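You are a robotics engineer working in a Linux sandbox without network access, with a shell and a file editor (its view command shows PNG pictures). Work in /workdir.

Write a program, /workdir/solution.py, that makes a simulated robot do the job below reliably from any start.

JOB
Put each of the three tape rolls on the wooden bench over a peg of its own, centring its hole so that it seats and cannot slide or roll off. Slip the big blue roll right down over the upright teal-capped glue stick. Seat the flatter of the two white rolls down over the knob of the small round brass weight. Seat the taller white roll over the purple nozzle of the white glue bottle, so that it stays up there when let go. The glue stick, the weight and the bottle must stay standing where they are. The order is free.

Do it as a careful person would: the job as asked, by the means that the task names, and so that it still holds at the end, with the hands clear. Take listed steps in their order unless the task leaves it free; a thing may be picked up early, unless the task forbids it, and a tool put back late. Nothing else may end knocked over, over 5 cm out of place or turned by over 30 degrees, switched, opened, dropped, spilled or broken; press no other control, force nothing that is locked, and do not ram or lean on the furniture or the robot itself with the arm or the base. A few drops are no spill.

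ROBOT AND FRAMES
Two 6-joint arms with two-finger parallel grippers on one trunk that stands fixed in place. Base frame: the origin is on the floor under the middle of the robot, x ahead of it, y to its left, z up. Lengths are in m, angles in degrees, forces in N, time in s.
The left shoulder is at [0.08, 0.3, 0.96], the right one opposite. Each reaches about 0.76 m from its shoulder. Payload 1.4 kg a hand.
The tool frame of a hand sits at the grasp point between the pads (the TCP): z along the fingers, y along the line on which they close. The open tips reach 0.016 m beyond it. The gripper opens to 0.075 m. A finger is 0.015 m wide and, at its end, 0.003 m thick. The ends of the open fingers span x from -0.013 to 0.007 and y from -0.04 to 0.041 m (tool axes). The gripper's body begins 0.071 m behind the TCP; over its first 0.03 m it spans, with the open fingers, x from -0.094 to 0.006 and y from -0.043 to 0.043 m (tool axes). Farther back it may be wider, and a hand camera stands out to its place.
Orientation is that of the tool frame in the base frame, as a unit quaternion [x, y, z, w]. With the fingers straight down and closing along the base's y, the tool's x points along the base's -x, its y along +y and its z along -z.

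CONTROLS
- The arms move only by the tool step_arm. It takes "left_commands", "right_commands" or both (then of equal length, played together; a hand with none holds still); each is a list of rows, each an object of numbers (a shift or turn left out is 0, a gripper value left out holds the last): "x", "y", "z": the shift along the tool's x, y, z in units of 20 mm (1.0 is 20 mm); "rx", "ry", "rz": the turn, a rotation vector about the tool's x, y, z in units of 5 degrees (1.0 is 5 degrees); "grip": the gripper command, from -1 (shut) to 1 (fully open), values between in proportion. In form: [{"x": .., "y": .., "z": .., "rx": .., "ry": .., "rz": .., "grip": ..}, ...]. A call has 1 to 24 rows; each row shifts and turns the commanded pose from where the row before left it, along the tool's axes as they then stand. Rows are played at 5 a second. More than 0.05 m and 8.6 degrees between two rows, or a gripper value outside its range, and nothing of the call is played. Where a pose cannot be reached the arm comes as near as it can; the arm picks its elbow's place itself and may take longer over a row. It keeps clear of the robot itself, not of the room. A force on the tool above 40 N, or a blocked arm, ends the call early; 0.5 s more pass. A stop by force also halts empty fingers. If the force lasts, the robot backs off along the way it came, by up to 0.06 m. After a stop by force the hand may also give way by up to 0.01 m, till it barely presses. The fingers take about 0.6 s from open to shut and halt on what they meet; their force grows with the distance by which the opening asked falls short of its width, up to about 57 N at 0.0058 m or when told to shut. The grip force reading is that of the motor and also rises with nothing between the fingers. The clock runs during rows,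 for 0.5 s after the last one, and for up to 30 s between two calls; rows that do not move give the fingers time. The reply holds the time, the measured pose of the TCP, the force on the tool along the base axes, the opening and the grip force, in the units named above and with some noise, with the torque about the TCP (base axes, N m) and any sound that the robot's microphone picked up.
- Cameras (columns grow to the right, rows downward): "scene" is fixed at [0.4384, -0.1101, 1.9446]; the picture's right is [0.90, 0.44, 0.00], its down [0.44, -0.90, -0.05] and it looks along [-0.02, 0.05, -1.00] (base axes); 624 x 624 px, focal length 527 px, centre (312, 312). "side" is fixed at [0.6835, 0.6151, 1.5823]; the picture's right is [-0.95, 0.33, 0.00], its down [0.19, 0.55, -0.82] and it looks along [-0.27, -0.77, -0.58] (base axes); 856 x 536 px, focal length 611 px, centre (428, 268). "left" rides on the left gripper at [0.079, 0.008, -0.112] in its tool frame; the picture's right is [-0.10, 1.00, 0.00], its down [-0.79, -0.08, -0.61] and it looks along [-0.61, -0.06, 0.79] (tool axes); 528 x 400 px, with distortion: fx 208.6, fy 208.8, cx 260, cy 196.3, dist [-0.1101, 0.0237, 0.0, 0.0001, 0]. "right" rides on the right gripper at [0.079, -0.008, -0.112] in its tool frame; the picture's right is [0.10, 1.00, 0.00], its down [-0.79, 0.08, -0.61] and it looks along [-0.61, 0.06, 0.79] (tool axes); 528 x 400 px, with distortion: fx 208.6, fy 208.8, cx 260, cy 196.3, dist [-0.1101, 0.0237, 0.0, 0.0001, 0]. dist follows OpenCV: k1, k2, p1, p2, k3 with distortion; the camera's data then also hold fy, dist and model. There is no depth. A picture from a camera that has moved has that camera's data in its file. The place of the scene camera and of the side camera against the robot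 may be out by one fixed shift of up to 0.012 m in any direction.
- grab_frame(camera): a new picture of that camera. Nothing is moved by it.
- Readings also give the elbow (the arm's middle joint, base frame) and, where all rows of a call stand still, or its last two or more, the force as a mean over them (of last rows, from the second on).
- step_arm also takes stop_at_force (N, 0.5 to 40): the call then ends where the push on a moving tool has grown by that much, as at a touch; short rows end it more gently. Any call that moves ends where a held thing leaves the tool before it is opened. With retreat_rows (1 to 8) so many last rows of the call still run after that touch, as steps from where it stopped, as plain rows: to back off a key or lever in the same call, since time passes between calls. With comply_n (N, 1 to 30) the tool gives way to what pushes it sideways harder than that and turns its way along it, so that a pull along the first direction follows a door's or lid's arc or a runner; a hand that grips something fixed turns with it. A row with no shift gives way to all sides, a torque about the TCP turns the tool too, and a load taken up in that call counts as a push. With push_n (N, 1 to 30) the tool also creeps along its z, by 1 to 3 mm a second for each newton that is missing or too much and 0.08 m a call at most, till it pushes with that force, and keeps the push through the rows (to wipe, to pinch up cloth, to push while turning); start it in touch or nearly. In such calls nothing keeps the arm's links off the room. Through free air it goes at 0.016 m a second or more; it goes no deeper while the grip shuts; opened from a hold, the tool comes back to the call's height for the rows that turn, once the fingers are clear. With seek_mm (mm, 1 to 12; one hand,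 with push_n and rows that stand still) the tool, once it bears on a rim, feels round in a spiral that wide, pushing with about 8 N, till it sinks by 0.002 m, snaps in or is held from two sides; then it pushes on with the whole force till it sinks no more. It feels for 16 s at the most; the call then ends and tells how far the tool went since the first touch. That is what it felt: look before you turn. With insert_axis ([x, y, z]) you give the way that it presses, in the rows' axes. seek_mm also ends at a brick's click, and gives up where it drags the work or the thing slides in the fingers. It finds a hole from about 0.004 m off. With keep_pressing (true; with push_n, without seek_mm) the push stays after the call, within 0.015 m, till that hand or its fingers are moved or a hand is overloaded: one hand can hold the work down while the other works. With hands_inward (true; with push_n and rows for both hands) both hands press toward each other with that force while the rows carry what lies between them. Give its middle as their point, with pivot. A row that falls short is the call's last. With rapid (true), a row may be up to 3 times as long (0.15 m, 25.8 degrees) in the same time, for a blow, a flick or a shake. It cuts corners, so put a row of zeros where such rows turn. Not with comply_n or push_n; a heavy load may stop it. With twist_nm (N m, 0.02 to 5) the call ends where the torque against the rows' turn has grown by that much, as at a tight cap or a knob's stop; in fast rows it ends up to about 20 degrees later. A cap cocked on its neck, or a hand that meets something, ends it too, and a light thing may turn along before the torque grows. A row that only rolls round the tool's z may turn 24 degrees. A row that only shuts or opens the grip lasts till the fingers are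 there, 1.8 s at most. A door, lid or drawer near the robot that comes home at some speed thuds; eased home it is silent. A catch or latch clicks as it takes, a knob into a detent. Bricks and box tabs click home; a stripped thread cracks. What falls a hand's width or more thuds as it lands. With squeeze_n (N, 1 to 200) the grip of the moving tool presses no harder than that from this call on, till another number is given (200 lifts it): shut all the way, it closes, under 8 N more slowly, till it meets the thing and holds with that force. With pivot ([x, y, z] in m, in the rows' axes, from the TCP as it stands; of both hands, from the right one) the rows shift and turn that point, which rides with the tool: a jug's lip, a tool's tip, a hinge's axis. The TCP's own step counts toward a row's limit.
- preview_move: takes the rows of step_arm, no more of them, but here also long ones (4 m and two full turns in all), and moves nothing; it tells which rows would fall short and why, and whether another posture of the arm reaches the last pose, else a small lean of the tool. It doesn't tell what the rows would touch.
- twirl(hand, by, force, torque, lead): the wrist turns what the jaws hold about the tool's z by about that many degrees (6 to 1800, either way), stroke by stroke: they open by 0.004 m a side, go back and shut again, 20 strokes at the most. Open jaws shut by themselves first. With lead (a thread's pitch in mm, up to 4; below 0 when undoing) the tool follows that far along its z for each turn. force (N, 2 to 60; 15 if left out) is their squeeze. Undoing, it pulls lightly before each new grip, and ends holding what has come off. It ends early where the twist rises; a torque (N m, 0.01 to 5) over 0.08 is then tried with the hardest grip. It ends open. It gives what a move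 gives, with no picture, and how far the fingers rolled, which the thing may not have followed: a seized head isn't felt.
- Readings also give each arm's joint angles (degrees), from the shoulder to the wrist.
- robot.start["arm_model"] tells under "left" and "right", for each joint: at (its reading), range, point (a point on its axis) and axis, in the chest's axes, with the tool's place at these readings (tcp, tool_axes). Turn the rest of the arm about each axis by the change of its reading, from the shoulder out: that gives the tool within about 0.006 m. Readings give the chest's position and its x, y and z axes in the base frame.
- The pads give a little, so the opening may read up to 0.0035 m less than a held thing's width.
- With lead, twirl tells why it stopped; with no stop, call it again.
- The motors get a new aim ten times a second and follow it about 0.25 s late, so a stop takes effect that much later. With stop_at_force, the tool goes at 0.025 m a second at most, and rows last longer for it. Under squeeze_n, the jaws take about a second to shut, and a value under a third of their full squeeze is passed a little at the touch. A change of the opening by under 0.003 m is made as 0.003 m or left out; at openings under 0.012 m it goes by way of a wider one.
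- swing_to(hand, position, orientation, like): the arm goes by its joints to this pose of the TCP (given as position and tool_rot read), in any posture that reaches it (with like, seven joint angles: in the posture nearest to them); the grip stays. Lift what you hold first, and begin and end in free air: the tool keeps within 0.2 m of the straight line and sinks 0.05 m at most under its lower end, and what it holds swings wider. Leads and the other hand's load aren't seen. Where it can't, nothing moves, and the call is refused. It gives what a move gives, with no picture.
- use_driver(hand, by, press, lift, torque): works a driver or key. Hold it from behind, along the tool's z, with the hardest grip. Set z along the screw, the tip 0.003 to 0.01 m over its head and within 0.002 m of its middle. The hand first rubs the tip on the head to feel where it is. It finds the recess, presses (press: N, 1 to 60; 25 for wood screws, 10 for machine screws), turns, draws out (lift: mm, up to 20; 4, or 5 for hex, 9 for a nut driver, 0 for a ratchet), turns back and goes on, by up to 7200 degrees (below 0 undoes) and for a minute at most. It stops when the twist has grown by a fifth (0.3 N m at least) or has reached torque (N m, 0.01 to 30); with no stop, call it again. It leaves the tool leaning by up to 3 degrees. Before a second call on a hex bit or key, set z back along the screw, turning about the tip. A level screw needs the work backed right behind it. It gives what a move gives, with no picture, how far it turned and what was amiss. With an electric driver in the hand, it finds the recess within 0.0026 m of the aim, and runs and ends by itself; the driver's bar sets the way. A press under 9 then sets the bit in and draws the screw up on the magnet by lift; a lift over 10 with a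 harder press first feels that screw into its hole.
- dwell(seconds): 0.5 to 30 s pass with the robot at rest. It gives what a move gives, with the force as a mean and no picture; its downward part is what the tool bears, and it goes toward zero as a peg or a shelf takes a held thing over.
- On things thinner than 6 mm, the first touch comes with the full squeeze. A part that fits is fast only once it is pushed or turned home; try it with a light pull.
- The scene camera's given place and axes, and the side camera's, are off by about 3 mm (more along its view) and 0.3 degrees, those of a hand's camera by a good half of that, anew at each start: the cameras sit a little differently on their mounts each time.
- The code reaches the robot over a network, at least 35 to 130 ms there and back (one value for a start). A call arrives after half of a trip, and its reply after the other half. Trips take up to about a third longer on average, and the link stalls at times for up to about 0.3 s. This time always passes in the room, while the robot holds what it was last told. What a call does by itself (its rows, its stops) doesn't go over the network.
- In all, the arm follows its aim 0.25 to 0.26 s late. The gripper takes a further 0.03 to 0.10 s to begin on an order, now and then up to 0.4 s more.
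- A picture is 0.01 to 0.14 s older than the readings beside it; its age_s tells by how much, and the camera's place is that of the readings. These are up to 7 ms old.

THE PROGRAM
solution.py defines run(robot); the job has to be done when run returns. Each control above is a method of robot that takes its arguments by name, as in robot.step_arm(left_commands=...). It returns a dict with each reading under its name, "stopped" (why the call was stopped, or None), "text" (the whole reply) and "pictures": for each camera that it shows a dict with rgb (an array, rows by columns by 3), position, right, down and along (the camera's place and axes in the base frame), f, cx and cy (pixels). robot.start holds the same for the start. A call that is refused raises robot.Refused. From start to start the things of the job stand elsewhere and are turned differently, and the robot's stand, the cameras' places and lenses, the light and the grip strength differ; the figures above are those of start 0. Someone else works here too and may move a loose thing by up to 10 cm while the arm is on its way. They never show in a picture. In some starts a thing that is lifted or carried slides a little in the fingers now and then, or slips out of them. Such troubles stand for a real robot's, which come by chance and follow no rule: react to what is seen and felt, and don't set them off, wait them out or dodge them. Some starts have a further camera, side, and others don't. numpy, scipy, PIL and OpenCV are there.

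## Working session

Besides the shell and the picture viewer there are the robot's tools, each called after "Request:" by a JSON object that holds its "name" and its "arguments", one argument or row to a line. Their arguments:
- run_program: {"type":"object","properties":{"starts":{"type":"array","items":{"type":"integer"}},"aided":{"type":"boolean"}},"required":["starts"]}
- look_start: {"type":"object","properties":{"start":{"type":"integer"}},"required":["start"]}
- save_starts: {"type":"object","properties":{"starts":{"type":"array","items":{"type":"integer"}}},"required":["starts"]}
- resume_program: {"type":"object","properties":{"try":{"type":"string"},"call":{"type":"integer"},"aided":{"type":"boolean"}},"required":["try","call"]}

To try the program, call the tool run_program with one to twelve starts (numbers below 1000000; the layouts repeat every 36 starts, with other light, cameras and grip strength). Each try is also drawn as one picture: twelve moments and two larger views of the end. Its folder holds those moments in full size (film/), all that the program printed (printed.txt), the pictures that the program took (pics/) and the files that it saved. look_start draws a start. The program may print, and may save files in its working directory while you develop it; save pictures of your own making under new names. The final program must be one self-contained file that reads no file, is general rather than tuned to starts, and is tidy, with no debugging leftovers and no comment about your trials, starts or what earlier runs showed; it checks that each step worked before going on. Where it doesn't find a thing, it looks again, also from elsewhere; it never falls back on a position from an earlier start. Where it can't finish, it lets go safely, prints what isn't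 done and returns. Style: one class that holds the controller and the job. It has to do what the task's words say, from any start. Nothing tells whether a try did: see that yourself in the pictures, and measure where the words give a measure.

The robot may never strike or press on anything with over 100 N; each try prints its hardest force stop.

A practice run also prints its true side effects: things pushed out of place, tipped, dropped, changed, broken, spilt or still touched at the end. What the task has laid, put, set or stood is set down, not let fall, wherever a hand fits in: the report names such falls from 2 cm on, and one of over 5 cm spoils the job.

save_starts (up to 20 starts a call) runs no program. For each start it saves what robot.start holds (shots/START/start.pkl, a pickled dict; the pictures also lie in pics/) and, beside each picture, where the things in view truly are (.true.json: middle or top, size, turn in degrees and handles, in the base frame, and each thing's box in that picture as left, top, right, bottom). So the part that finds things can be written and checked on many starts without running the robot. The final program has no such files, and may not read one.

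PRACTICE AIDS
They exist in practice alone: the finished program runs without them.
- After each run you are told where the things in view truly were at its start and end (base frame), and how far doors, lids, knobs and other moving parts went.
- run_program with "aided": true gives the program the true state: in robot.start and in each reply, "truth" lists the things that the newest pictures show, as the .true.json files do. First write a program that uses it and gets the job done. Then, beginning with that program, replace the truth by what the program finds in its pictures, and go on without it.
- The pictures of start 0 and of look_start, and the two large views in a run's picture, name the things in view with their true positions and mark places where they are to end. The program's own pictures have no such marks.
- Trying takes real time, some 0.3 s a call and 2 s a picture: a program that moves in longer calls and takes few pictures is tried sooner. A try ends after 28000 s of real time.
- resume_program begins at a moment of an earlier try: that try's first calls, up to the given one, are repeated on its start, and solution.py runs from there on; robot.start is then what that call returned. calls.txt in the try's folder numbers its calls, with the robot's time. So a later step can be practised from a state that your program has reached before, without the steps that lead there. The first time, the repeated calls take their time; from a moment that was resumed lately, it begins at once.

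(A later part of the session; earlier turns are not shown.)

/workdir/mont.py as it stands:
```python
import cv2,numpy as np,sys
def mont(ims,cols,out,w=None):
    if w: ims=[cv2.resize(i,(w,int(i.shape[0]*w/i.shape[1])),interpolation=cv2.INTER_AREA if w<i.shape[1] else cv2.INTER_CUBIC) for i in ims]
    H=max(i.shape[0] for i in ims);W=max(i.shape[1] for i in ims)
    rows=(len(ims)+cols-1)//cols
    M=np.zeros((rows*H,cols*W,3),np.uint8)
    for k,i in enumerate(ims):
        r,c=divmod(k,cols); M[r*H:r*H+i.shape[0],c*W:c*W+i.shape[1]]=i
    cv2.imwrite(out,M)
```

View /workdir/v/a.png

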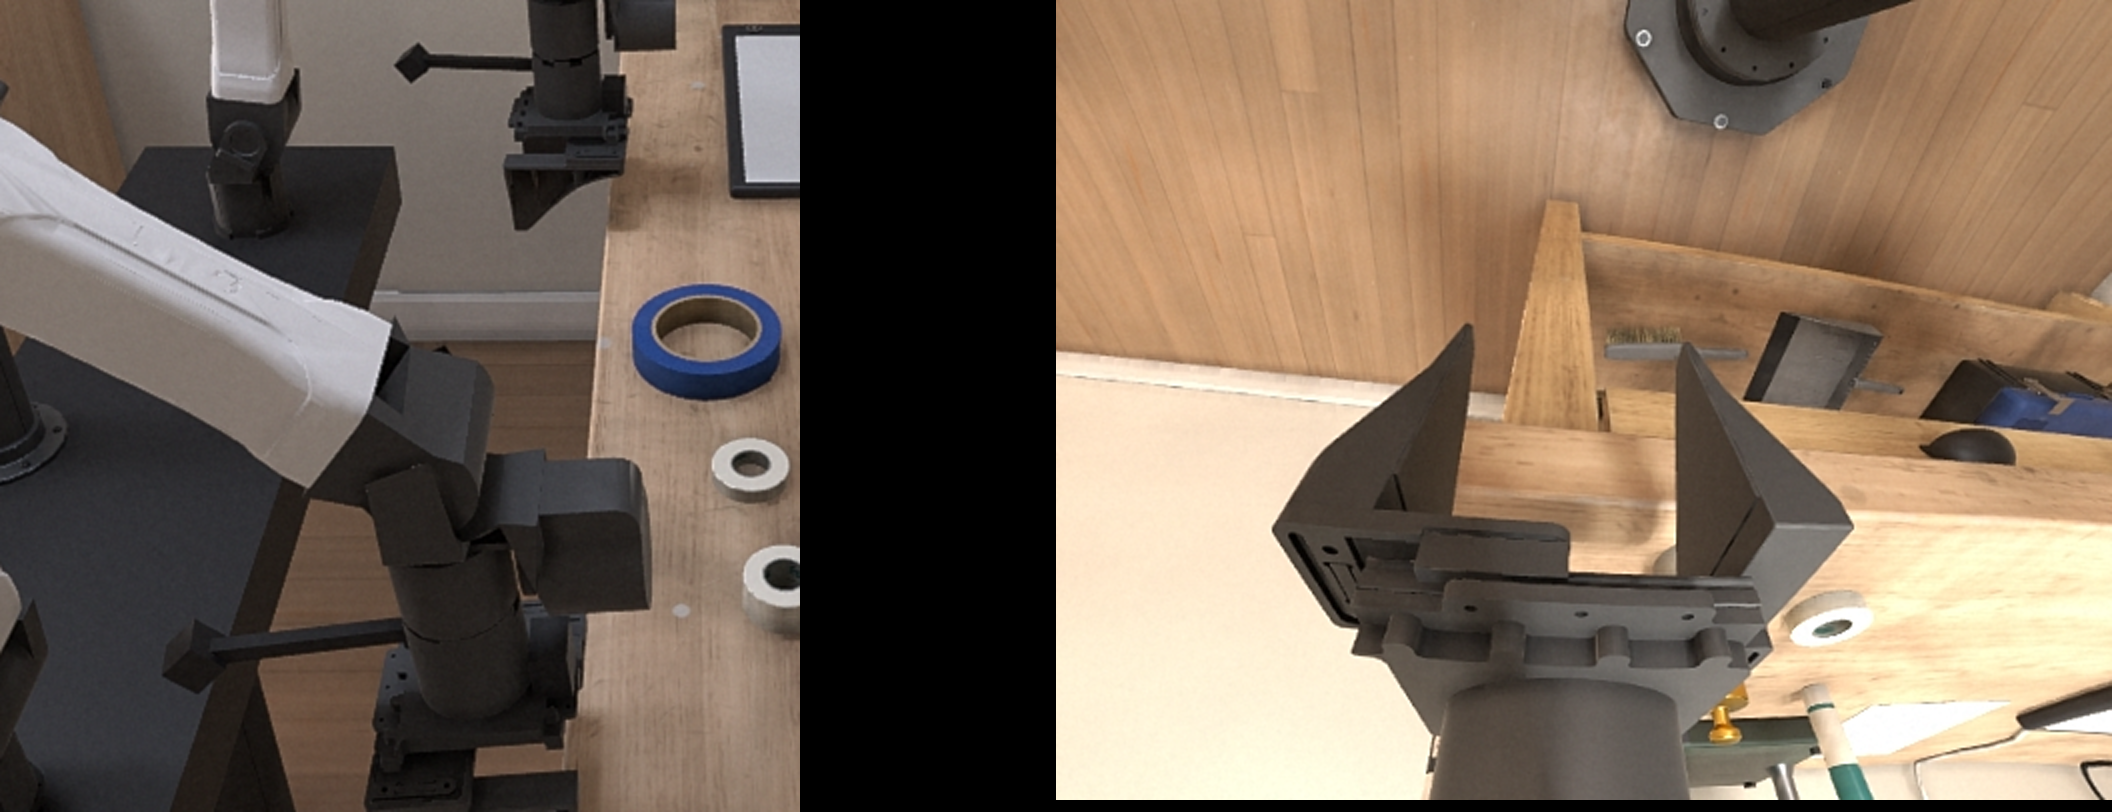

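```bash
cd /workdir; mkdir -p dev; cat > dev/lib0.py <<'E'
import numpy as np, cv2, pickle, time
from scipy.spatial.transform import Rotation as Rot
np.set_printoptions(precision=4, suppress=True, linewidth=200)
def tool_rot(heading, pitch, roll=0.0):
    return (Rot.from_euler('z', heading, degrees=True) * Rot.from_euler('y', 180 - pitch, degrees=True)*Rot.from_euler('z', roll, degrees=True)).as_matrix()
BASE={'left':np.array([0.06,0.3]),'right':np.array([0.06,-0.3])}
class X:
    def __init__(s, robot):
        s.r=robot; s.last=robot.start; s.log=[('start',robot.start)]
        s.cmd={h:s.pose(h) for h in BASE}
        s.truth={}
        s.upd(robot.start)
    def upd(s,r):
        t=r.get('truth')
        if t is None: return
        if isinstance(t,dict):
            t=t.get('things') or sum([v['things'] if isinstance(v,dict) else v for v in t.values()],[])
        for x in t: s.truth[x['name']]=x
    def pose(s,h):
        return np.array(s.last[h+'_position']), Rot.from_quat(s.last[h+'_tool_rot']).as_matrix()
    def call(s,tag,fn,**k):
        r=getattr(s.r,fn)(**k)
        if 'left_position' in r: s.last=r
        s.upd(r)
        r['_cmd']=dict(s.cmd)
        s.log.append((tag,r)); return r
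    def rows(s,p0,R0,p1,R1,v=0.03,w=6.0):
        rv=Rot.from_matrix(R0.T@R1).as_rotvec()
        n=int(max(1,np.ceil(np.linalg.norm(p1-p0)/v),np.ceil(np.degrees(np.linalg.norm(rv))/w)))
        out=[]
        for i in range(n):
            Ri=R0@Rot.from_rotvec(rv*i/n).as_matrix()
            d=Ri.T@(p1-p0)/n/0.02; a=np.degrees(rv)/n/5
            out.append(dict(zip(['x','y','z','rx','ry','rz'],map(float,[*d,*a]))))
        return out
    def go(s,h,p,R=None,v=0.03,tag='go',hold=0,**k):
        p0,R0=s.cmd[h]; p=np.array(p,float)
        if R is None: R=R0
        rows=s.rows(p0,R0,p,R,v)+[{'x':0.0}]*hold
        s.cmd[h]=(p,R)
        for i in range(0,len(rows),24):
            r=s.call(tag,'step_arm',**{h+'_commands':rows[i:i+24]},**k)
            if r['stopped']: break
        s.rep(h,tag); return r
    def rep(s,h,tag):
        p,R=s.cmd[h]; q,Q=s.pose(h); r=s.last
        print(tag,h,'t',r['t'],'cmd',p,'err mm',np.round((q-p)*1e3,1),'deg',np.round(np.degrees(Rot.from_matrix(R.T@Q).as_rotvec()),2),'F',r[h+'_wrist_force'],'w',r[h+'_gripper_width'],'q',r[h+'_joint angles'],r['stopped'],list(r.get('pictures',{})))
    def grip(s,h,g,n=1,**k):
        r=s.call('grip','step_arm',**{h+'_commands':[{'grip':g}]*n},**k); s.rep(h,'grip'); return r
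    def pic(s,c,tag='pic'):
        return s.call(tag,'grab_frame',camera=c)
    def save(s):
        pickle.dump(s.log,open('log.pkl','wb'))
    def head(s,h,p):
        d=np.array(p[:2])-BASE[h]; return np.degrees(np.arctan2(d[1],d[0]))
E
cat > dev/e1.py <<'E'
def run(robot):
    x=X(robot)
    print(robot.start.keys()); print(str(robot.start.get('truth'))[:800])
    try:
        h='right'
        p,R=x.cmd[h]
        r=x.go(h,p+[0,0,0.15]); print(r['text']); print(r.keys())
        for i in range(3): x.go(h,x.cmd[h][0],tag='zero')
        x.go('left',x.cmd['left'][0]+[0,0,0.15])
        c=np.array(x.truth['narrow tape roll']['centre'])
        R=tool_rot(x.head(h,c),35)
        x.go(h,c+[0,0,0.12],R)
        r=x.pic(h); print(r['text']); print(r.keys()); print(str(r.get('truth'))[:800])
        x.pic('scene');x.pic('side')
        x.go(h,c+[0,0,0.06],R); x.pic(h)
        for ax in range(3):
            for sg in [1,1,1,1,1,-1,-1,-1,-1,-1]:
                d=np.zeros(3); d[ax]=0.002*sg
                x.go(h,x.cmd[h][0]+d,tag='small')
        p0,R0=x.cmd[h]
        r=robot.preview_move(right_commands=x.rows(p0,R0,p0+[0.3,0,0],R0)); print(r)
        w=np.array(x.truth['brass paper weight']['centre'])
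        x.go(h,c+[0,0,0.1])
        x.go(h,w+[0,0,0.08],tool_rot(x.head(h,w),35)); x.pic(h); x.pic('side'); x.pic('scene')
    finally:
        x.save()
E
cat dev/lib0.py dev/e1.py > solution.py
```

```text
(no output)
```

Request:
{"name": "run_program", "arguments": {
  "starts": [0],
  "aided": true
}}

```text
start 0: the program ran to its end; ended at 36 s after 47 calls; force stops 0; side effects: none; picture: runs/003_start0/film.png
truly, at the start (base frame, m): masking tape middle [0.434, 0.201, 0.892], turned -97.0 degrees; glue stick middle [0.624, -0.039, 0.928], turned 58.0 degrees; narrow tape roll middle [0.475, -0.113, 0.886], turned 153.0 degrees; brass paper weight middle [0.602, -0.145, 0.902], turned 36.0 degrees; medium tape roll middle [0.424, -0.218, 0.892], turned -21.0 degrees; glue bottle middle [0.525, -0.321, 0.967], turned 108.0 degrees; light pad middle [0.61, 0.46, 0.888], turned -90.0 degrees; light pad key middle [0.52, 0.612, 0.897], slid to -0.0 (shut 0.0, open 0.002); right press bench drawer middle [0.608, 0.083, 0.741], slid to 0.0 (shut 0.0, open 0.385)
truly, at the end (base frame, m): masking tape middle [0.434, 0.201, 0.892], turned -97.0 degrees; glue stick middle [0.624, -0.039, 0.928], turned 58.0 degrees; narrow tape roll middle [0.475, -0.113, 0.886], turned 153.0 degrees; brass paper weight middle [0.602, -0.145, 0.902], turned 36.0 degrees; medium tape roll middle [0.424, -0.218, 0.892], turned -21.0 degrees; glue bottle middle [0.525, -0.321, 0.967], turned 108.0 degrees; screw press platen middle [0.82, -0.14, 0.973], slid to 0.0 (shut 0.0, open 0.06); screw press bar middle [0.82, -0.14, 1.181], turned to 0.0 degrees (shut 0.0, open 200.0); right press bench drawer middle [0.608, 0.083, 0.741], slid to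 0.0 (shut 0.0, open 0.385); silicone release board middle [0.8, 0.155, 0.88], turned 0.0 degrees; light pad middle [0.61, 0.46, 0.888], turned -90.0 degrees; light pad key middle [0.52, 0.612, 0.897], slid to -0.0 (shut 0.0, open 0.002)
truly, parts that move: light pad key slides from 0 (shut) to 2 (open) mm: -0 at the start, -0 to -0 on the way, -0 at the end; right press bench drawer slides from 0 (shut) to 385 (open) mm: 0 at the start, 0 to 0 on the way, 0 at the end; screw press platen slides from 0 (shut) to 60 (open) mm: 0 at the start, 0 to 0 on the way, 0 at the end; screw press bar turns from 0 (shut) to 200 (open) degrees: 0 at the start, 0 to 0 on the way, 0 at the end
rees; no clear posture reaches the last pose from here)", 'right hand would fall short': "row 6, 7, 8, 9, 10 (row 6: the arm can't take that pose from this posture; short by 0.031 m and 0.0 degrees; no clear posture reaches the last pose from here)", 'truth': [{'name': 'masking tape', 'centre': [0.434, 0.201, 0.892], 'size': [0.112, 0.112, 0.025], 'yaw': -97.0, 'tilt': 0, 'foot_top_z': [0.88, 0.905]}, {'name': 'glue stick', 'centre': [0.624, -0.039, 0.928], 'size': [0.025, 0.024, 0.097], 'yaw': 58.0, 'tilt': 0, 'foot_top_z': [0.88, 0.977]}, {'name': 'narrow tape roll', 'centre': [0.475, -0.113, 0.886], 'size': [0.052, 0.052, 0.012], 'yaw': 153.0, 'tilt': 0, 'foot_top_z': [0.88, 0.892]}, {'name': 'brass paper weight', 'centre': [0.602, -0.145, 0.902], 'size': [0.05, 0.05, 0.044], 'yaw': 36.0, 'tilt': 0, 'foot_top_z': [0.88, 0.924]}, {'name': 'medium tape roll', 'centre': [0.424, -0.218, 0.892], 'size': [0.05, 0.05, 0.025], 'yaw': -21.0, 'tilt': 0, 'foot_top_z': [0.88, 0.905]}, {'name': 'glue bottle', 'centre': [0.525, -0.321, 0.967], 'size': [0.066, 0.042, 0.175], 'yaw': 108.0, 'tilt': 0, 'foot_top_z':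 [0.88, 1.055]}, {'name': 'right press bench drawer', 'centre': [0.608, 0.083, 0.741], 'handles': [[0.41, 0.083, 0.764]], 'moves': 'slides', 'axis': [-1.0, 0.0, 0.0], 'now': 0.0, 'shut_open': [0.0, 0.385]}, {'name': 'screw press platen', 'centre': [0.82, -0.14, 0.973], 'moves': 'slides', 'axis': [0.0, 0.0, -1.0], 'now': 0.0, 'shut_open': [0.0, 0.06]}, {'name': 'light pad', 'centre': [0.61, 0.46, 0.888], 'size': [0.34, 0.25, 0.016], 'yaw': -90.0, 'tilt': 0, 'foot_top_z': [0.88, 0.896]}, {'name': 'light pad key', 'centre': [0.52, 0.612, 0.897], 'handles': [[0.52, 0.612, 0.898]], 'moves': 'slides', 'axis': [0.0, 0.0, -1.0], 'now': -0.0, 'shut_open': [0.0, 0.002]}, {'name': 'screw press bar', 'centre': [0.82, -0.14, 1.181], 'handles': [[0.82, -0.24, 1.22]], 'moves': 'turns', 'axis': [0.0, 0.0, -1.0], 'pivot': [0.82, -0.14, 1.22], 'now': 0.0, 'shut_open': [0.0, 200.0]}, {'name': 'silicone release board', 'centre': [0.8, 0.155, 0.88], 'size': [0.23, 0.18, 0.001], 'yaw': 0.0, 'tilt': 0, 'foot_top_z': [0.88, 0.881]}], 'pictures': {}}
go right t 34.4 cmd [ 0.475 -0.113  0.986] err mm [-1.5  0.4 -9.5] deg [0.01 0.96 0.22] F [-1.3, 0.2, -2.2] w 0.075 q [24.4, 18.5, 0.0, 87.6, 39.9, 90.1, 0.4] None []
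go right t 36.2 cmd [ 0.602 -0.145  0.982] err mm [-2.1  2.   0. ] deg [-0.31  0.07 -0.46] F [-13.3, -3.0, -6.0] w 0.075 q [16.2, 48.9, 0.0, 38.5, 57.7, 89.8, -0.2] None []
```

```bash
cd /workdir; ls runs/003_start0 runs/003_start0/pics | head -60; cut -c1-260 runs/003_start0/printed.txt | grep -v '^left_\|^chest\|^right_'
```

```text
runs/003_start0:
calls.txt
film
film.png
log.pkl
pics
printed.txt
solution.py

runs/003_start0/pics:
000_left.json
000_left.png
000_right.json
000_right.png
000_scene.json
000_scene.png
000_side.json
000_side.png
008_right.json
008_right.png
009_scene.json
009_scene.png
010_side.json
010_side.png
012_right.json
012_right.png
051_right.json
051_right.png
052_side.json
052_side.png
053_scene.json
053_scene.png
dict_keys(['stopped', 'text', 't', 'left_position', 'left_tool_rot', 'left_wrist_force', 'left_ft_torque', 'left_gripper_width', 'left_gripper_force', 'left_joint angles', 'left_elbow', 'right_position', 'right_tool_rot', 'right_wrist_force', 'right_ft_torque'
[{'name': 'masking tape', 'centre': [0.434, 0.201, 0.892], 'size': [0.112, 0.112, 0.025], 'yaw': -97.0, 'tilt': 0, 'foot_top_z': [0.88, 0.905]}, {'name': 'glue stick', 'centre': [0.624, -0.039, 0.928], 'size': [0.025, 0.024, 0.097], 'yaw': 58.0, 'tilt': 0, 'fo
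go right t 1.6 cmd [ 0.3077 -0.3004  1.0348] err mm [-0.7  1.1 -0.5] deg [-0.   -0.12 -0.11] F [-4.4, -1.4, -4.6] w 0.075 q [0.5, 4.6, 0.0, 87.3, 87.3, 90.4, -0.2] None []
t: 1.6
right joints allow a turn about the tool's z of: [120.0, -120.0]
dict_keys(['stopped', 'text', 't', 'left_position', 'left_tool_rot', 'left_wrist_force', 'left_ft_torque', 'left_gripper_width', 'left_gripper_force', 'left_joint angles', 'left_elbow', 'right_position', 'right_tool_rot', 'right_wrist_force', 'right_ft_torque'
zero right t 2.4 cmd [ 0.3077 -0.3004  1.0348] err mm [-0.5  1.1 -0.5] deg [-0.11 -0.23 -0.11] F [-3.7, -0.2, -2.1] w 0.075 q [0.5, 4.6, 0.0, 87.3, 87.3, 90.4, -0.2] None []
zero right t 3.2 cmd [ 0.3077 -0.3004  1.0348] err mm [-0.5  1.1 -0.5] deg [-0.11 -0.23 -0.11] F [-2.9, -0.9, -1.9] w 0.075 q [0.5, 4.6, 0.0, 87.3, 87.3, 90.4, -0.2] None []
zero right t 4.0 cmd [ 0.3077 -0.3004  1.0348] err mm [-0.5  1.1 -0.5] deg [-0.11 -0.23 -0.11] F [-1.7, -1.1, -1.6] w 0.075 q [0.5, 4.6, 0.0, 87.3, 87.3, 90.4, -0.2] None []
go left t 5.5 cmd [0.3064 0.3003 1.0351] err mm [-2.6 -0.6 -1.7] deg [ 0.   -0.11  0.  ] F [-6.4, 1.6, -3.7] w 0.075 q [-0.1, 4.2, 0.0, 87.9, 87.6, 89.7, -0.1] None []
go right t 7.9 cmd [ 0.475 -0.113  1.006] err mm [-3.7 -2.   0.7] deg [-0.08  0.19  0.58] F [-1.9, -0.3, 0.3] w 0.075 q [24.1, 17.3, 0.0, 82.6, 45.4, 89.7, 0.4] None []
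taken
dict_keys(['stopped', 'text', 'taken', 'truth', 'pictures', '_cmd'])
[{'name': 'masking tape', 'centre': [0.434, 0.201, 0.892], 'size': [0.112, 0.112, 0.025], 'yaw': -97.0, 'tilt': 0, 'foot_top_z': [0.88, 0.905]}, {'name': 'glue stick', 'centre': [0.624, -0.039, 0.928], 'size': [0.025, 0.024, 0.097], 'yaw': 58.0, 'tilt': 0, 'fo
go right t 9.4 cmd [ 0.475 -0.113  0.946] err mm [-0.1  0.6  7.1] deg [-0.21 -0.55  0.45] F [0.8, -0.3, 2.2] w 0.075 q [24.2, 18.0, 0.0, 94.2, 32.2, 89.8, 0.4] None []
small right t 10.3 cmd [ 0.477 -0.113  0.946] err mm [-2.  -0.3  3.9] deg [-0.14 -0.32  0.43] F [-2.2, -1.4, 0.2] w 0.075 q [24.1, 18.4, 0.0, 94.3, 32.1, 89.8, 0.3] None []
small right t 11.0 cmd [ 0.479 -0.113  0.946] err mm [-3.5 -0.3  1.6] deg [-0.11 -0.04  0.33] F [-4.3, -2.4, 0.3] w 0.075 q [24.1, 18.7, 0.0, 94.2, 32.1, 89.8, 0.1] None []
small right t 11.8 cmd [ 0.481 -0.113  0.946] err mm [-2.3 -0.7  1.6] deg [-0.11 -0.04  0.33] F [-6.5, -3.7, -1.6] w 0.075 q [23.9, 19.3, 0.0, 93.6, 32.1, 89.7, 0.0] None []
small right t 12.6 cmd [ 0.483 -0.113  0.946] err mm [-3.   0.5  1.7] deg [-0.13 -0.17  0.19] F [-8.3, -3.8, -2.5] w 0.075 q [24.0, 19.6, 0.0, 93.2, 32.1, 89.7, -0.1] None []
small right t 13.4 cmd [ 0.485 -0.113  0.946] err mm [-2.9  0.9  2.2] deg [-0.11 -0.28  0.18] F [-4.7, -0.9, -0.9] w 0.075 q [23.9, 19.9, 0.0, 92.7, 32.1, 89.7, -0.1] None []
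small right t 14.2 cmd [ 0.483 -0.113  0.946] err mm [-0.9  0.8  2.4] deg [-0.11 -0.28  0.18] F [-2.7, -0.3, -0.7] w 0.075 q [23.9, 19.9, 0.0, 92.7, 32.1, 89.7, -0.1] None []
small right t 14.9 cmd [ 0.481 -0.113  0.946] err mm [0.8 1.5 2.5] deg [-0.14 -0.27  0.08] F [5.9, 2.7, 1.4] w 0.075 q [24.0, 19.8, 0.0, 92.7, 32.1, 89.7, -0.1] None []
small right t 15.8 cmd [ 0.479 -0.113  0.946] err mm [ 0.3  1.3 -0.6] deg [-0.09  0.1   0.09] F [6.7, 3.1, 2.2] w 0.075 q [24.1, 19.8, 0.0, 93.2, 32.1, 89.8, -0.1] None []
small right t 16.6 cmd [ 0.477 -0.113  0.946] err mm [ 1.1  0.7 -2.4] deg [-0.2   0.43  0.  ] F [6.6, 2.4, 1.0] w 0.075 q [24.1, 19.8, 0.0, 93.5, 32.1, 89.8, -0.1] None []
small right t 17.4 cmd [ 0.475 -0.113  0.946] err mm [ 0.2 -0.3 -3.8] deg [-0.15  0.81  0.01] F [4.7, 1.4, -0.2] w 0.075 q [24.1, 19.5, 0.0, 94.2, 32.1, 89.8, -0.1] None []
small right t 18.2 cmd [ 0.475 -0.111  0.946] err mm [ 0.  -1.8 -4.1] deg [-0.15  0.81  0.01] F [3.8, 1.1, 0.4] w 0.075 q [24.2, 19.5, 0.0, 94.2, 32.0, 89.8, 0.0] None []
small right t 19.1 cmd [ 0.475 -0.109  0.946] err mm [-0.6 -2.1 -4.1] deg [-0.18  0.82 -0.09] F [1.5, 0.5, -0.7] w 0.075 q [24.4, 19.5, 0.0, 94.2, 32.0, 89.8, 0.1] None []
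small right t 19.9 cmd [ 0.475 -0.107  0.946] err mm [-1.5 -2.5 -4.4] deg [-0.33  0.8  -0.17] F [0.8, -0.3, -0.8] w 0.075 q [24.7, 19.5, 0.0, 94.2, 32.0, 89.9, 0.3] None []
small right t 20.6 cmd [ 0.475 -0.105  0.946] err mm [-2.5 -2.  -4.5] deg [-0.43  0.78 -0.13] F [-0.8, -0.5, -1.0] w 0.075 q [25.1, 19.5, 0.0, 94.2, 32.0, 90.1, 0.6] None []
small right t 21.4 cmd [ 0.475 -0.103  0.946] err mm [-2.4 -2.7 -4. ] deg [-0.27  0.69 -0.07] F [-1.9, -1.9, -1.1] w 0.075 q [25.2, 19.6, 0.0, 94.1, 32.0, 90.2, 0.7] None []
small right t 22.2 cmd [ 0.475 -0.105  0.946] err mm [-2.  -1.7 -3.9] deg [-0.27  0.69 -0.07] F [0.7, -0.5, -0.1] w 0.075 q [25.1, 19.5, 0.0, 94.1, 32.0, 90.2, 0.7] None []
small right t 23.2 cmd [ 0.475 -0.107  0.946] err mm [-1.7 -0.5 -3.7] deg [-0.24  0.68  0.04] F [-0.2, -1.1, -0.4] w 0.075 q [25.0, 19.5, 0.0, 94.1, 32.0, 90.2, 0.7] None []
small right t 23.9 cmd [ 0.475 -0.109  0.946] err mm [-1.6  0.9 -3.5] deg [-0.2   0.67  0.15] F [1.8, 0.7, 0.0] w 0.075 q [24.9, 19.5, 0.0, 94.1, 32.0, 90.2, 0.7] None []
small right t 24.7 cmd [ 0.475 -0.111  0.946] err mm [-1.   1.9 -3.5] deg [-0.14  0.56  0.25] F [4.0, 2.8, 1.0] w 0.075 q [24.8, 19.5, 0.0, 94.1, 32.0, 90.1, 0.6] None []
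small right t 25.5 cmd [ 0.475 -0.113  0.946] err mm [-0.9  2.3 -3.8] deg [-0.05  0.72  0.24] F [-0.6, 1.5, -0.8] w 0.075 q [24.5, 19.4, 0.0, 94.2, 32.0, 90.1, 0.5] None []
small right t 26.3 cmd [ 0.475 -0.113  0.948] err mm [-1.   2.5 -5.6] deg [-0.05  0.72  0.24] F [2.5, 1.0, -0.8] w 0.075 q [24.6, 19.4, 0.0, 94.2, 32.0, 90.1, 0.5] None []
small right t 27.1 cmd [ 0.475 -0.113  0.95 ] err mm [-0.8  1.8 -7.6] deg [-0.05  0.72  0.24] F [0.9, 1.9, -0.5] w 0.075 q [24.5, 19.4, 0.0, 94.2, 32.1, 90.1, 0.4] None []
small right t 27.9 cmd [ 0.475 -0.113  0.952] err mm [-1.9  0.6 -9.5] deg [-0.1   0.94  0.26] F [-0.2, 0.6, -3.1] w 0.075 q [24.4, 19.3, 0.0, 94.2, 32.5, 90.1, 0.4] None []
small right t 28.6 cmd [ 0.475 -0.113  0.954] err mm [-1.6  1.1 -8.9] deg [-0.08  0.83  0.25] F [2.6, 1.0, -2.0] w 0.075 q [24.5, 19.2, 0.0, 93.8, 32.9, 90.1, 0.4] None []
small right t 29.4 cmd [ 0.475 -0.113  0.956] err mm [ -2.4   0.6 -10. ] deg [-0.01  1.1   0.25] F [-0.5, 0.3, -2.6] w 0.075 q [24.5, 19.2, 0.0, 93.6, 33.4, 90.1, 0.4] None []
small right t 30.2 cmd [ 0.475 -0.113  0.954] err mm [-2.4  0.6 -8.1] deg [-0.01  1.1   0.25] F [1.1, 1.5, -1.6] w 0.075 q [24.5, 19.2, 0.0, 93.6, 33.4, 90.1, 0.4] None []
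small right t 31.0 cmd [ 0.475 -0.113  0.952] err mm [-1.9  0.8 -5.9] deg [0.01 0.96 0.22] F [2.3, 1.8, -0.7] w 0.075 q [24.5, 19.2, 0.0, 93.6, 33.2, 90.1, 0.4] None []
small right t 31.8 cmd [ 0.475 -0.113  0.95 ] err mm [-0.8  1.1 -3.8] deg [-0.05  0.72  0.24] F [2.7, 3.1, 2.8] w 0.075 q [24.5, 19.2, 0.0, 93.7, 32.8, 90.1, 0.4] None []
small right t 32.6 cmd [ 0.475 -0.113  0.948] err mm [-0.3  1.4 -2.9] deg [-0.01  0.47  0.21] F [3.7, 2.5, 0.8] w 0.075 q [24.5, 19.2, 0.0, 94.0, 32.4, 90.1, 0.4] None []
small right t 33.4 cmd [ 0.475 -0.113  0.946] err mm [-0.2  1.7 -2.1] deg [-0.1   0.34  0.23] F [2.6, 2.1, 1.2] w 0.075 q [24.5, 19.2, 0.0, 94.2, 32.0, 90.1, 0.4] None []
{'stopped': None, 'text': "right hand would fall short: row 6, 7, 8, 9, 10 (row 6: the arm can't take that pose from this posture; short by 0.031 m and 0.0 degrees; no clear posture reaches the last pose from here)", 'right hand would fall short': "row 6, 7, 8
go right t 34.4 cmd [ 0.475 -0.113  0.986] err mm [-1.5  0.4 -9.5] deg [0.01 0.96 0.22] F [-1.3, 0.2, -2.2] w 0.075 q [24.4, 18.5, 0.0, 87.6, 39.9, 90.1, 0.4] None []
go right t 36.2 cmd [ 0.602 -0.145  0.982] err mm [-2.1  2.   0. ] deg [-0.31  0.07 -0.46] F [-13.3, -3.0, -6.0] w 0.075 q [16.2, 48.9, 0.0, 38.5, 57.7, 89.8, -0.2] None []
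```

View /workdir/runs/003_start0/film.png

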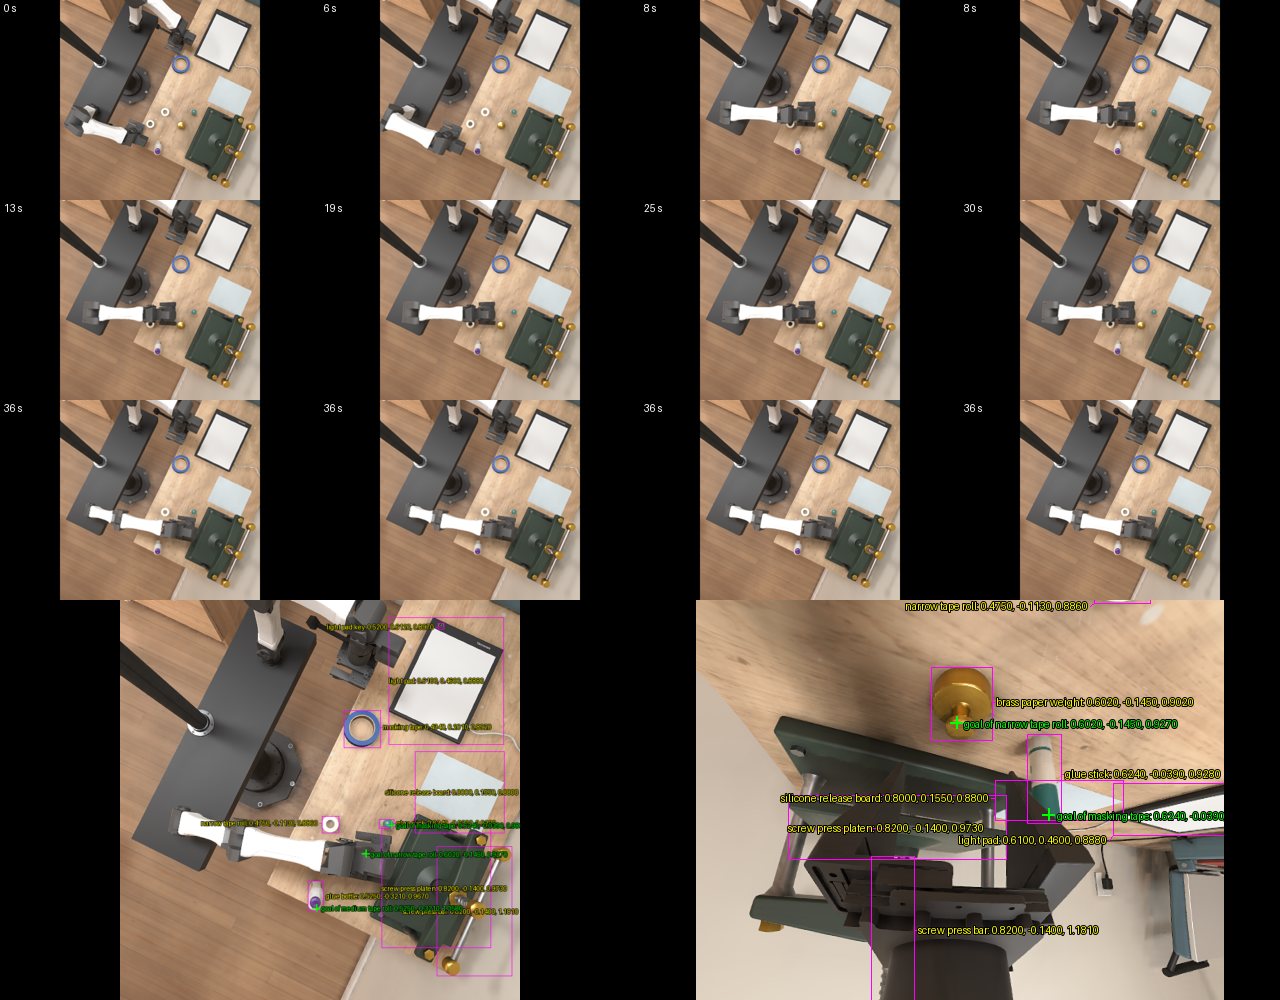

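```bash
cd /workdir; python3 -c "
from mont import *
d='runs/003_start0/pics/'
ims=[cv2.resize(cv2.imread(d+n+'_right.png')[::-1,::-1],None,fx=1.8,fy=1.8,interpolation=cv2.INTER_CUBIC) for n in ['008','012','051']]
ims.append(cv2.resize(cv2.imread(d+'052_side.png')[100:450,150:620],None,fx=2,fy=2,interpolation=cv2.INTER_CUBIC))
mont(ims,2,'v/a.png')"; cat runs/003_start0/calls.txt | head -12; ls runs/003_start0/film
```

```text
1 1.6 s step_arm
2 2.4 s step_arm
3 3.2 s step_arm
4 4.0 s step_arm
5 5.5 s step_arm
6 7.9 s step_arm
7 8.0 s grab_frame
8 8.1 s grab_frame
9 8.2 s grab_frame
10 9.4 s step_arm
11 9.5 s grab_frame
12 10.3 s step_arm
00_0s.png
01_6s.png
02_8s.png
03_8s.png
04_13s.png
05_19s.png
06_25s.png
07_30s.png
08_36s.png
09_36s.png
10_36s.png
11_36s.png
```

View /workdir/v/a.png

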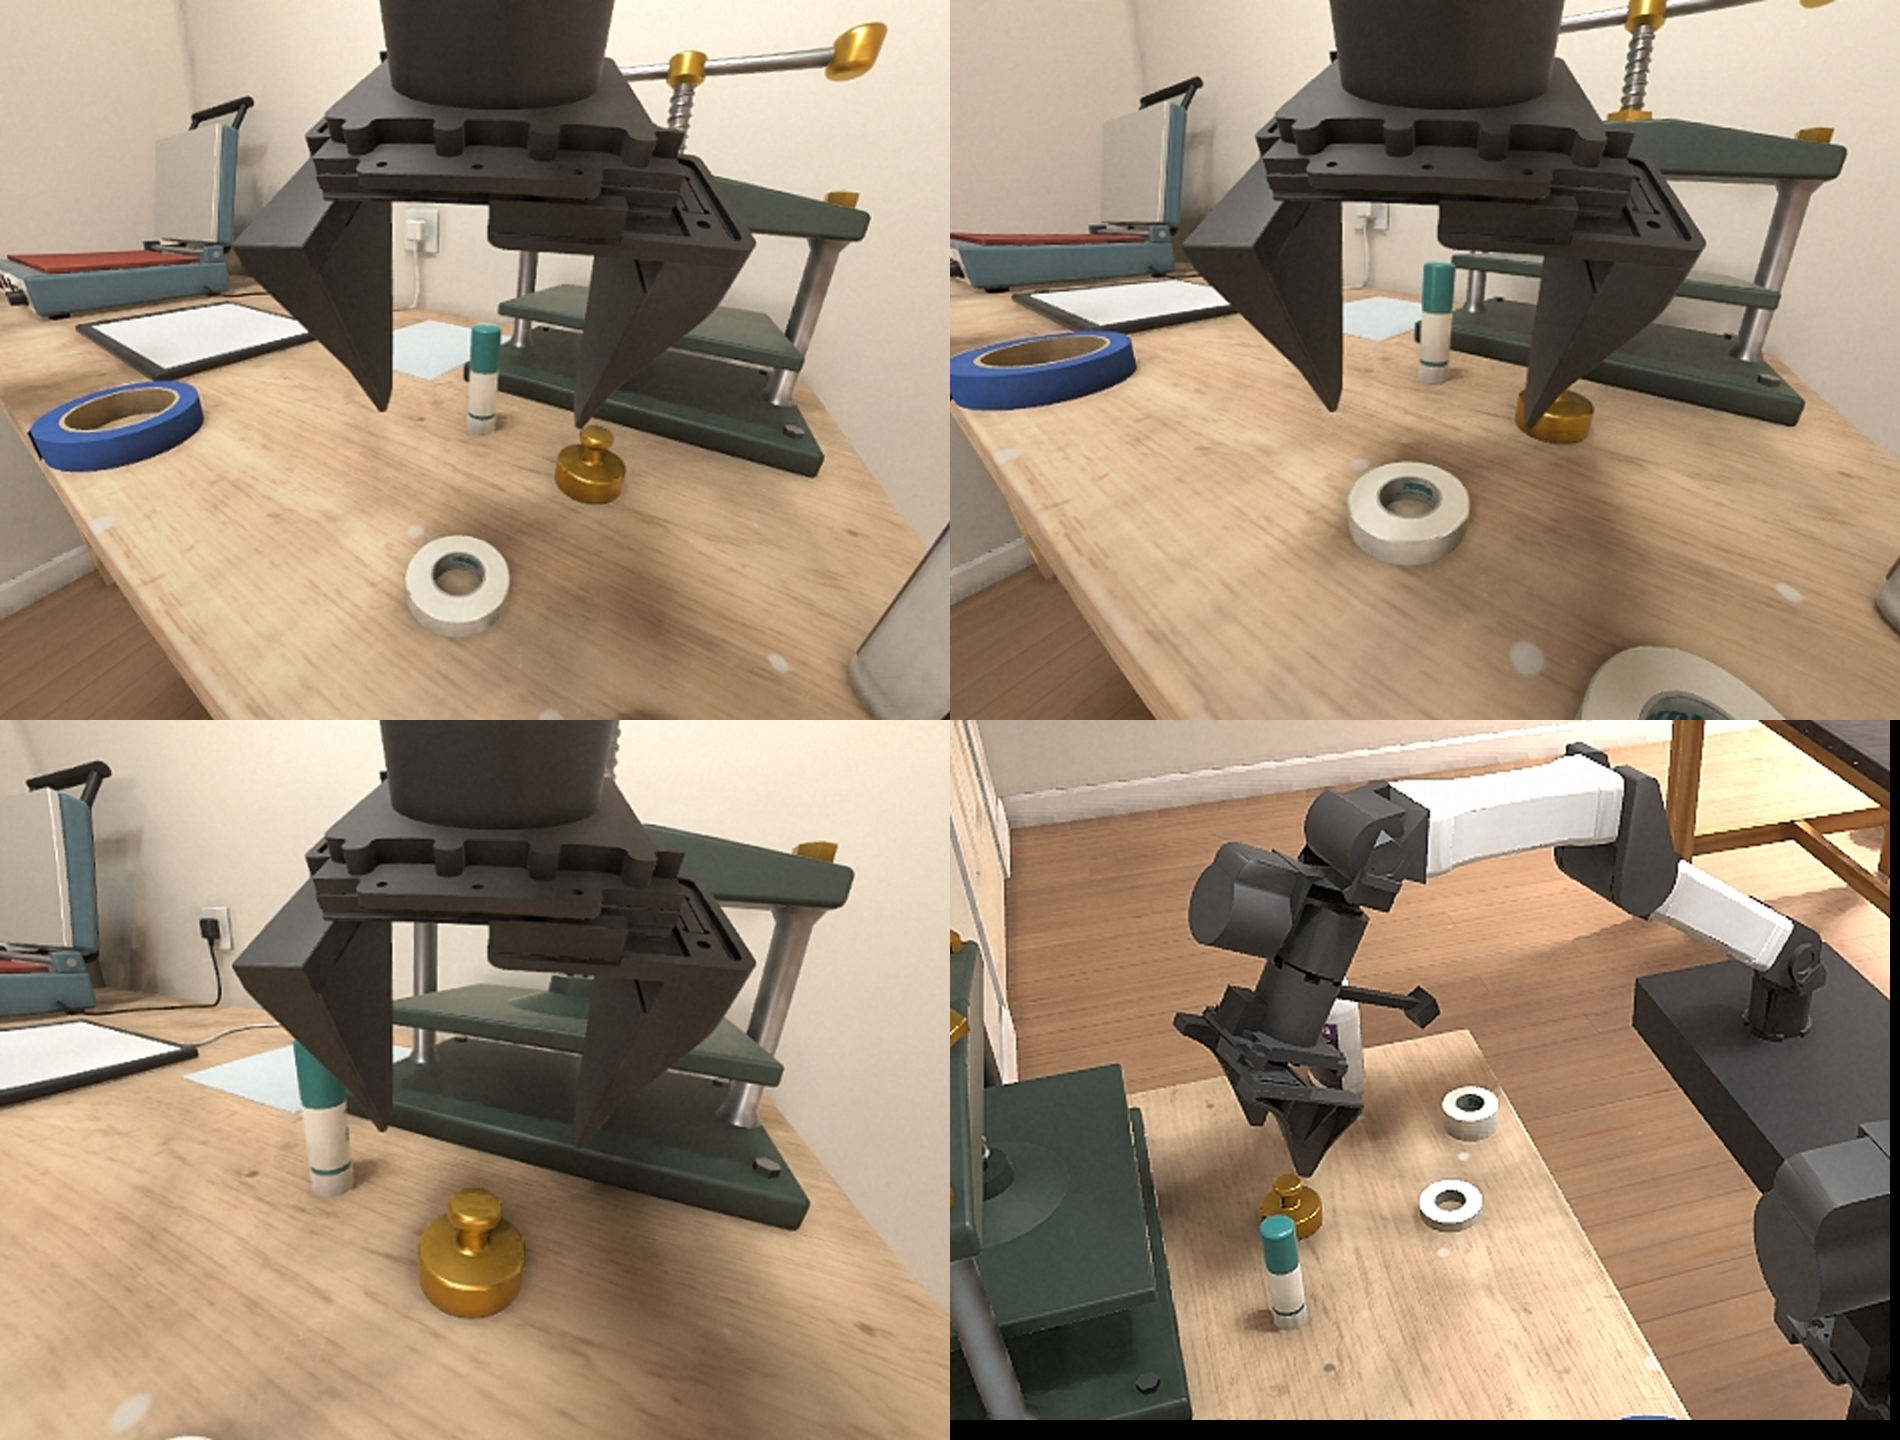

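```bash
cd /workdir; python3 -c "
import pickle,numpy as np,json
from scipy.spatial.transform import Rotation as Rot
np.set_printoptions(precision=4,suppress=True,linewidth=220)
for s in list(range(0,12))+[30,35,36,37]:
    d=pickle.load(open(f'shots/{s}/start.pkl','rb'))
    for h in ['right']:
        p=d['pictures'][h]; R=Rot.from_quat(d[h+'_tool_rot']).as_matrix()
        print(s,R.T@(p['position']-d[h+'_position']),R.T@p['along'],p['f'],p['cx'],p['cy'],p.get('dist'),p.get('model'),p['rgb'].shape,d[h+'_position'],d['left_tool_rot'],[k for k in d['pictures']['scene'] if k in ('dist','fy')])
print([[x['yaw'] for x in json.load(open(f'shots/{s}/pics/000_scene.true.json'))['things'] if x['name']=='light pad'][0] for s in range(36)])
"

```

```text
0 [ 0.079  -0.0087 -0.1122] [-0.6091  0.0604  0.7909] 208.6 260.0 196.3 [-0.1101  0.0237  0.      0.0001  0.    ] radial (400, 528, 3) [0.3077, -0.3004, 0.8848] [0.0, 1.0, -0.003, 0.002] []
1 [ 0.0789 -0.007  -0.1121] [-0.6098  0.0592  0.7904] 208.6 260.0 196.3 [-0.1101  0.0237  0.      0.0001  0.    ] radial (400, 528, 3) [0.3061, -0.3021, 0.8846] [0.005, 1.0, 0.004, 0.004] []
2 [ 0.0797 -0.0081 -0.112 ] [-0.6084  0.059   0.7915] 208.6 260.0 196.3 [-0.1101  0.0237  0.      0.0001  0.    ] radial (400, 528, 3) [0.3085, -0.2976, 0.8855] [0.004, 1.0, -0.003, 0.0] []
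3 [ 0.0782 -0.0078 -0.1123] [-0.6091  0.0614  0.7908] 208.6 260.0 196.3 [-0.1101  0.0237  0.      0.0001  0.    ] radial (400, 528, 3) [0.3063, -0.301, 0.8844] [-0.001, 1.0, -0.003, -0.001] []
4 [ 0.0784 -0.0083 -0.1121] [-0.6086  0.0625  0.791 ] 208.6 260.0 196.3 [-0.1101  0.0237  0.      0.0001  0.    ] radial (400, 528, 3) [0.3072, -0.302, 0.8845] [0.0, 1.0, 0.004, 0.001] []
5 [ 0.0794 -0.0073 -0.1126] [-0.6087  0.0595  0.7911] 208.6 260.0 196.3 [-0.1101  0.0237  0.      0.0001  0.    ] radial (400, 528, 3) [0.3977, -0.303, 0.8844] [0.004, 1.0, 0.004, 0.005] []
6 [ 0.0789 -0.0073 -0.1122] [-0.6089  0.0582  0.7912] 208.6 260.0 196.3 [-0.1101  0.0237  0.      0.0001  0.    ] radial (400, 528, 3) [0.3036, -0.3017, 0.885] [-0.001, 1.0, -0.001, 0.0] []
7 [ 0.0794 -0.008  -0.1122] [-0.6082  0.0595  0.7917] 208.6 260.0 196.3 [-0.1101  0.0237  0.      0.0001  0.    ] radial (400, 528, 3) [0.3062, -0.3008, 0.8844] [0.005, 1.0, -0.004, 0.0] []
8 [ 0.0785 -0.0074 -0.1125] [-0.6082  0.0606  0.7914] 208.6 260.0 196.3 [-0.1101  0.0237  0.      0.0001  0.    ] radial (400, 528, 3) [0.3974, -0.3005, 0.8853] [0.005, 1.0, -0.003, -0.01] []
9 [ 0.0786 -0.0079 -0.1124] [-0.6077  0.0597  0.7919] 208.6 260.0 196.3 [-0.1101  0.0237  0.      0.0001  0.    ] radial (400, 528, 3) [0.3062, -0.3003, 0.8847] [0.004, 1.0, 0.003, 0.004] []
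10 [ 0.0784 -0.0079 -0.1123] [-0.6069  0.0611  0.7924] 208.6 260.0 196.3 [-0.1101  0.0237  0.      0.0001  0.    ] radial (400, 528, 3) [0.3074, -0.2996, 0.8844] [0.001, 1.0, 0.002, -0.005] []
11 [ 0.0792 -0.0081 -0.112 ] [-0.6093  0.06    0.7907] 208.6 260.0 196.3 [-0.1101  0.0237  0.      0.0001  0.    ] radial (400, 528, 3) [0.306, -0.2983, 0.8847] [0.004, 1.0, 0.003, 0.005] []
30 [ 0.0795 -0.0079 -0.1122] [-0.6097  0.0593  0.7904] 208.6 260.0 196.3 [-0.1101  0.0237  0.      0.0001  0.    ] radial (400, 528, 3) [0.3979, -0.2979, 0.8847] [0.005, 1.0, 0.003, 0.001] []
35 [ 0.0786 -0.0072 -0.1122] [-0.609   0.0574  0.791 ] 208.6 260.0 196.3 [-0.1101  0.0237  0.      0.0001  0.    ] radial (400, 528, 3) [0.3968, -0.2998, 0.8845] [-0.002, 1.0, 0.007, 0.0] []
36 [ 0.0786 -0.0075 -0.1122] [-0.6104  0.0583  0.7899] 208.6 260.0 196.3 [-0.1101  0.0237  0.      0.0001  0.    ] radial (400, 528, 3) [0.3073, -0.3006, 0.8846] [0.003, 1.0, 0.003, 0.003] []
37 [ 0.0789 -0.0085 -0.1121] [-0.6095  0.06    0.7904] 208.6 260.0 196.3 [-0.1101  0.0237  0.      0.0001  0.    ] radial (400, 528, 3) [0.306, -0.2998, 0.8846] [0.0, 1.0, 0.004, 0.003] []
[-90.0, -90.0, -90.0, -90.0, -90.0, -90.0, -90.0, -90.0, -90.0, -90.0, -90.0, -90.0, -90.0, -90.0, -90.0, -90.0, -90.0, -90.0, -90.0, -90.0, -90.0, -90.0, -90.0, -90.0, -90.0, -90.0, -90.0, -90.0, -90.0, -90.0, -90.0, -90.0, -90.0, -90.0, -90.0, -90.0]
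```

```bash
cd /workdir; cat > dev/e2.py <<'E'
def run(robot):
    x=X(robot)
    try:
        for h in BASE: x.go(h,x.cmd[h][0]+[0,0,0.12])
        T={k:np.array(v['centre']) for k,v in x.truth.items()}
        h='right'
        x.go(h,[0.33,-0.25,1.08],tool_rot(10,35))
        def view(h,c,dz,pitch,dh=0,fwd=0,side=0,tag='v'):
            a=x.head(h,c)+dh; u=np.array([np.cos(np.radians(a)),np.sin(np.radians(a)),0]); v=np.array([-u[1],u[0],0])
            x.go(h,np.array([c[0],c[1],0.88+dz])+fwd*u+side*v,tool_rot(a,pitch),hold=1); x.pic(h,tag)
        c=T['narrow tape roll']
        view(h,c,0.15,35); view(h,c,0.09,35); view(h,c,0.05,35); view(h,c,0.06,45); view(h,c,0.06,20); view(h,c,0.07,10); view(h,c,0.11,55,fwd=0.07)
        c=T['medium tape roll']
        view(h,c,0.11,35,dh=10);view(h,c,0.06,35,dh=10); view(h,c,0.12,55,fwd=0.07,dh=10)
        c=T['brass paper weight']
        view(h,c,0.14,45); view(h,c,0.11,45);view(h,c,0.08,45); view(h,c,0.08,45,fwd=-0.03); view(h,c,0.08,45,side=-0.02);view(h,c,0.09,58); view(h,c,0.12,70,fwd=0.03); view(h,c,0.13,78,fwd=0.04)
        view(h,c,0.2,50)
        x.go(h,[0.33,-0.2,1.1],tool_rot(10,35))
        h='left'
        c=T['masking tape']
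        view(h,c,0.15,35); view(h,c,0.09,35); view(h,c,0.06,45);view(h,c,0.11,55,fwd=0.05)
        c=T['glue stick']
        view(h,c,0.2,60,fwd=-0.05); view(h,c,0.16,65); view(h,c,0.15,78,fwd=0.02)
        # look at the other hand
        x.go(h,[0.40,0.25,1.15],tool_rot(-20,45))
        x.go(h,[0.38,0.12,1.12],tool_rot(-85,40),hold=1)
        for a,p in [(0,45),(0,20),(35,45),(60,45),(60,80),(-30,45)]:
            x.go('right',[0.42,-0.1,1.08],tool_rot(a,p),hold=1); x.pic('left','g'); x.pic('side','g'); x.pic('scene','g'); x.pic('right','g')
        x.grip('right',0.35); x.pic('right','g'); x.pic('left','g')
        x.grip('right',-0.5); x.pic('right','g'); x.pic('left','g')
        x.grip('right',-1); x.pic('right','g'); x.pic('left','g')
    finally:
        x.save()
E
cat dev/lib0.py dev/e2.py | sed 's/^        print(tag,h/        if r["stopped"]: print(tag,h/' > solution.py
```

```text
(no output)
```

Request:
{"name": "run_program", "arguments": {
  "starts": [0],
  "aided": true
}}

```text
start 0: the program ran to its end; ended at 75 s after 97 calls; force stops 0; side effects: none; picture: runs/004_start0/film.png
truly, at the start (base frame, m): masking tape middle [0.434, 0.201, 0.892], turned -97.0 degrees; glue stick middle [0.624, -0.039, 0.928], turned 58.0 degrees; narrow tape roll middle [0.475, -0.113, 0.886], turned 153.0 degrees; brass paper weight middle [0.602, -0.145, 0.902], turned 36.0 degrees; medium tape roll middle [0.424, -0.218, 0.892], turned -21.0 degrees; glue bottle middle [0.525, -0.321, 0.967], turned 108.0 degrees; light pad middle [0.61, 0.46, 0.888], turned -90.0 degrees; light pad key middle [0.52, 0.612, 0.897], slid to -0.0 (shut 0.0, open 0.002); right press bench drawer middle [0.608, 0.083, 0.741], slid to 0.0 (shut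 0.0, open 0.385)
truly, at the end (base frame, m): masking tape middle [0.434, 0.201, 0.892], turned -97.0 degrees; glue stick middle [0.624, -0.039, 0.928], turned 58.0 degrees; narrow tape roll middle [0.475, -0.113, 0.886], turned 153.0 degrees; brass paper weight middle [0.602, -0.145, 0.902], turned 36.0 degrees; medium tape roll middle [0.424, -0.218, 0.892], turned -21.0 degrees; glue bottle middle [0.525, -0.321, 0.967], turned 108.0 degrees; screw press platen middle [0.82, -0.14, 0.973], slid to 0.0 (shut 0.0, open 0.06); screw press bar middle [0.82, -0.14, 1.181], turned to 0.0 degrees (shut 0.0, open 200.0)
truly, parts that move: light pad key slides from 0 (shut) to 2 (open) mm: -0 at the start, -0 to -0 on the way, -0 at the end; right press bench drawer slides from 0 (shut) to 385 (open) mm: 0 at the start, 0 to 0 on the way, 0 at the end; screw press platen slides from 0 (shut) to 60 (open) mm: 0 at the start, 0 to 0 on the way, 0 at the end; screw press bar turns from 0 (shut) to 200 (open) degrees: 0 at the start, 0 to 0 on the way, 0 at the end
```

```bash
cd /workdir; cat runs/004_start0/printed.txt; python3 -c "
from mont import *
import pickle
L=pickle.load(open('runs/004_start0/log.pkl','rb'))
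ims=[np.ascontiguousarray(list(r['pictures'].values())[0]['rgb'][::-1,::-1,::-1]) for t,r in L if t=='v']
for k,i in enumerate(ims): cv2.putText(i,str(k),(5,30),0,1,(0,0,255),2)
mont(ims,5,'v/a.png',396)
ims=[np.ascontiguousarray(r['pictures']['left']['rgb'][::-1,::-1,::-1]) for t,r in L if t=='g' and 'left' in r['pictures']]
mont(ims,3,'v/b.png')
"
```

```text
(no output)
```

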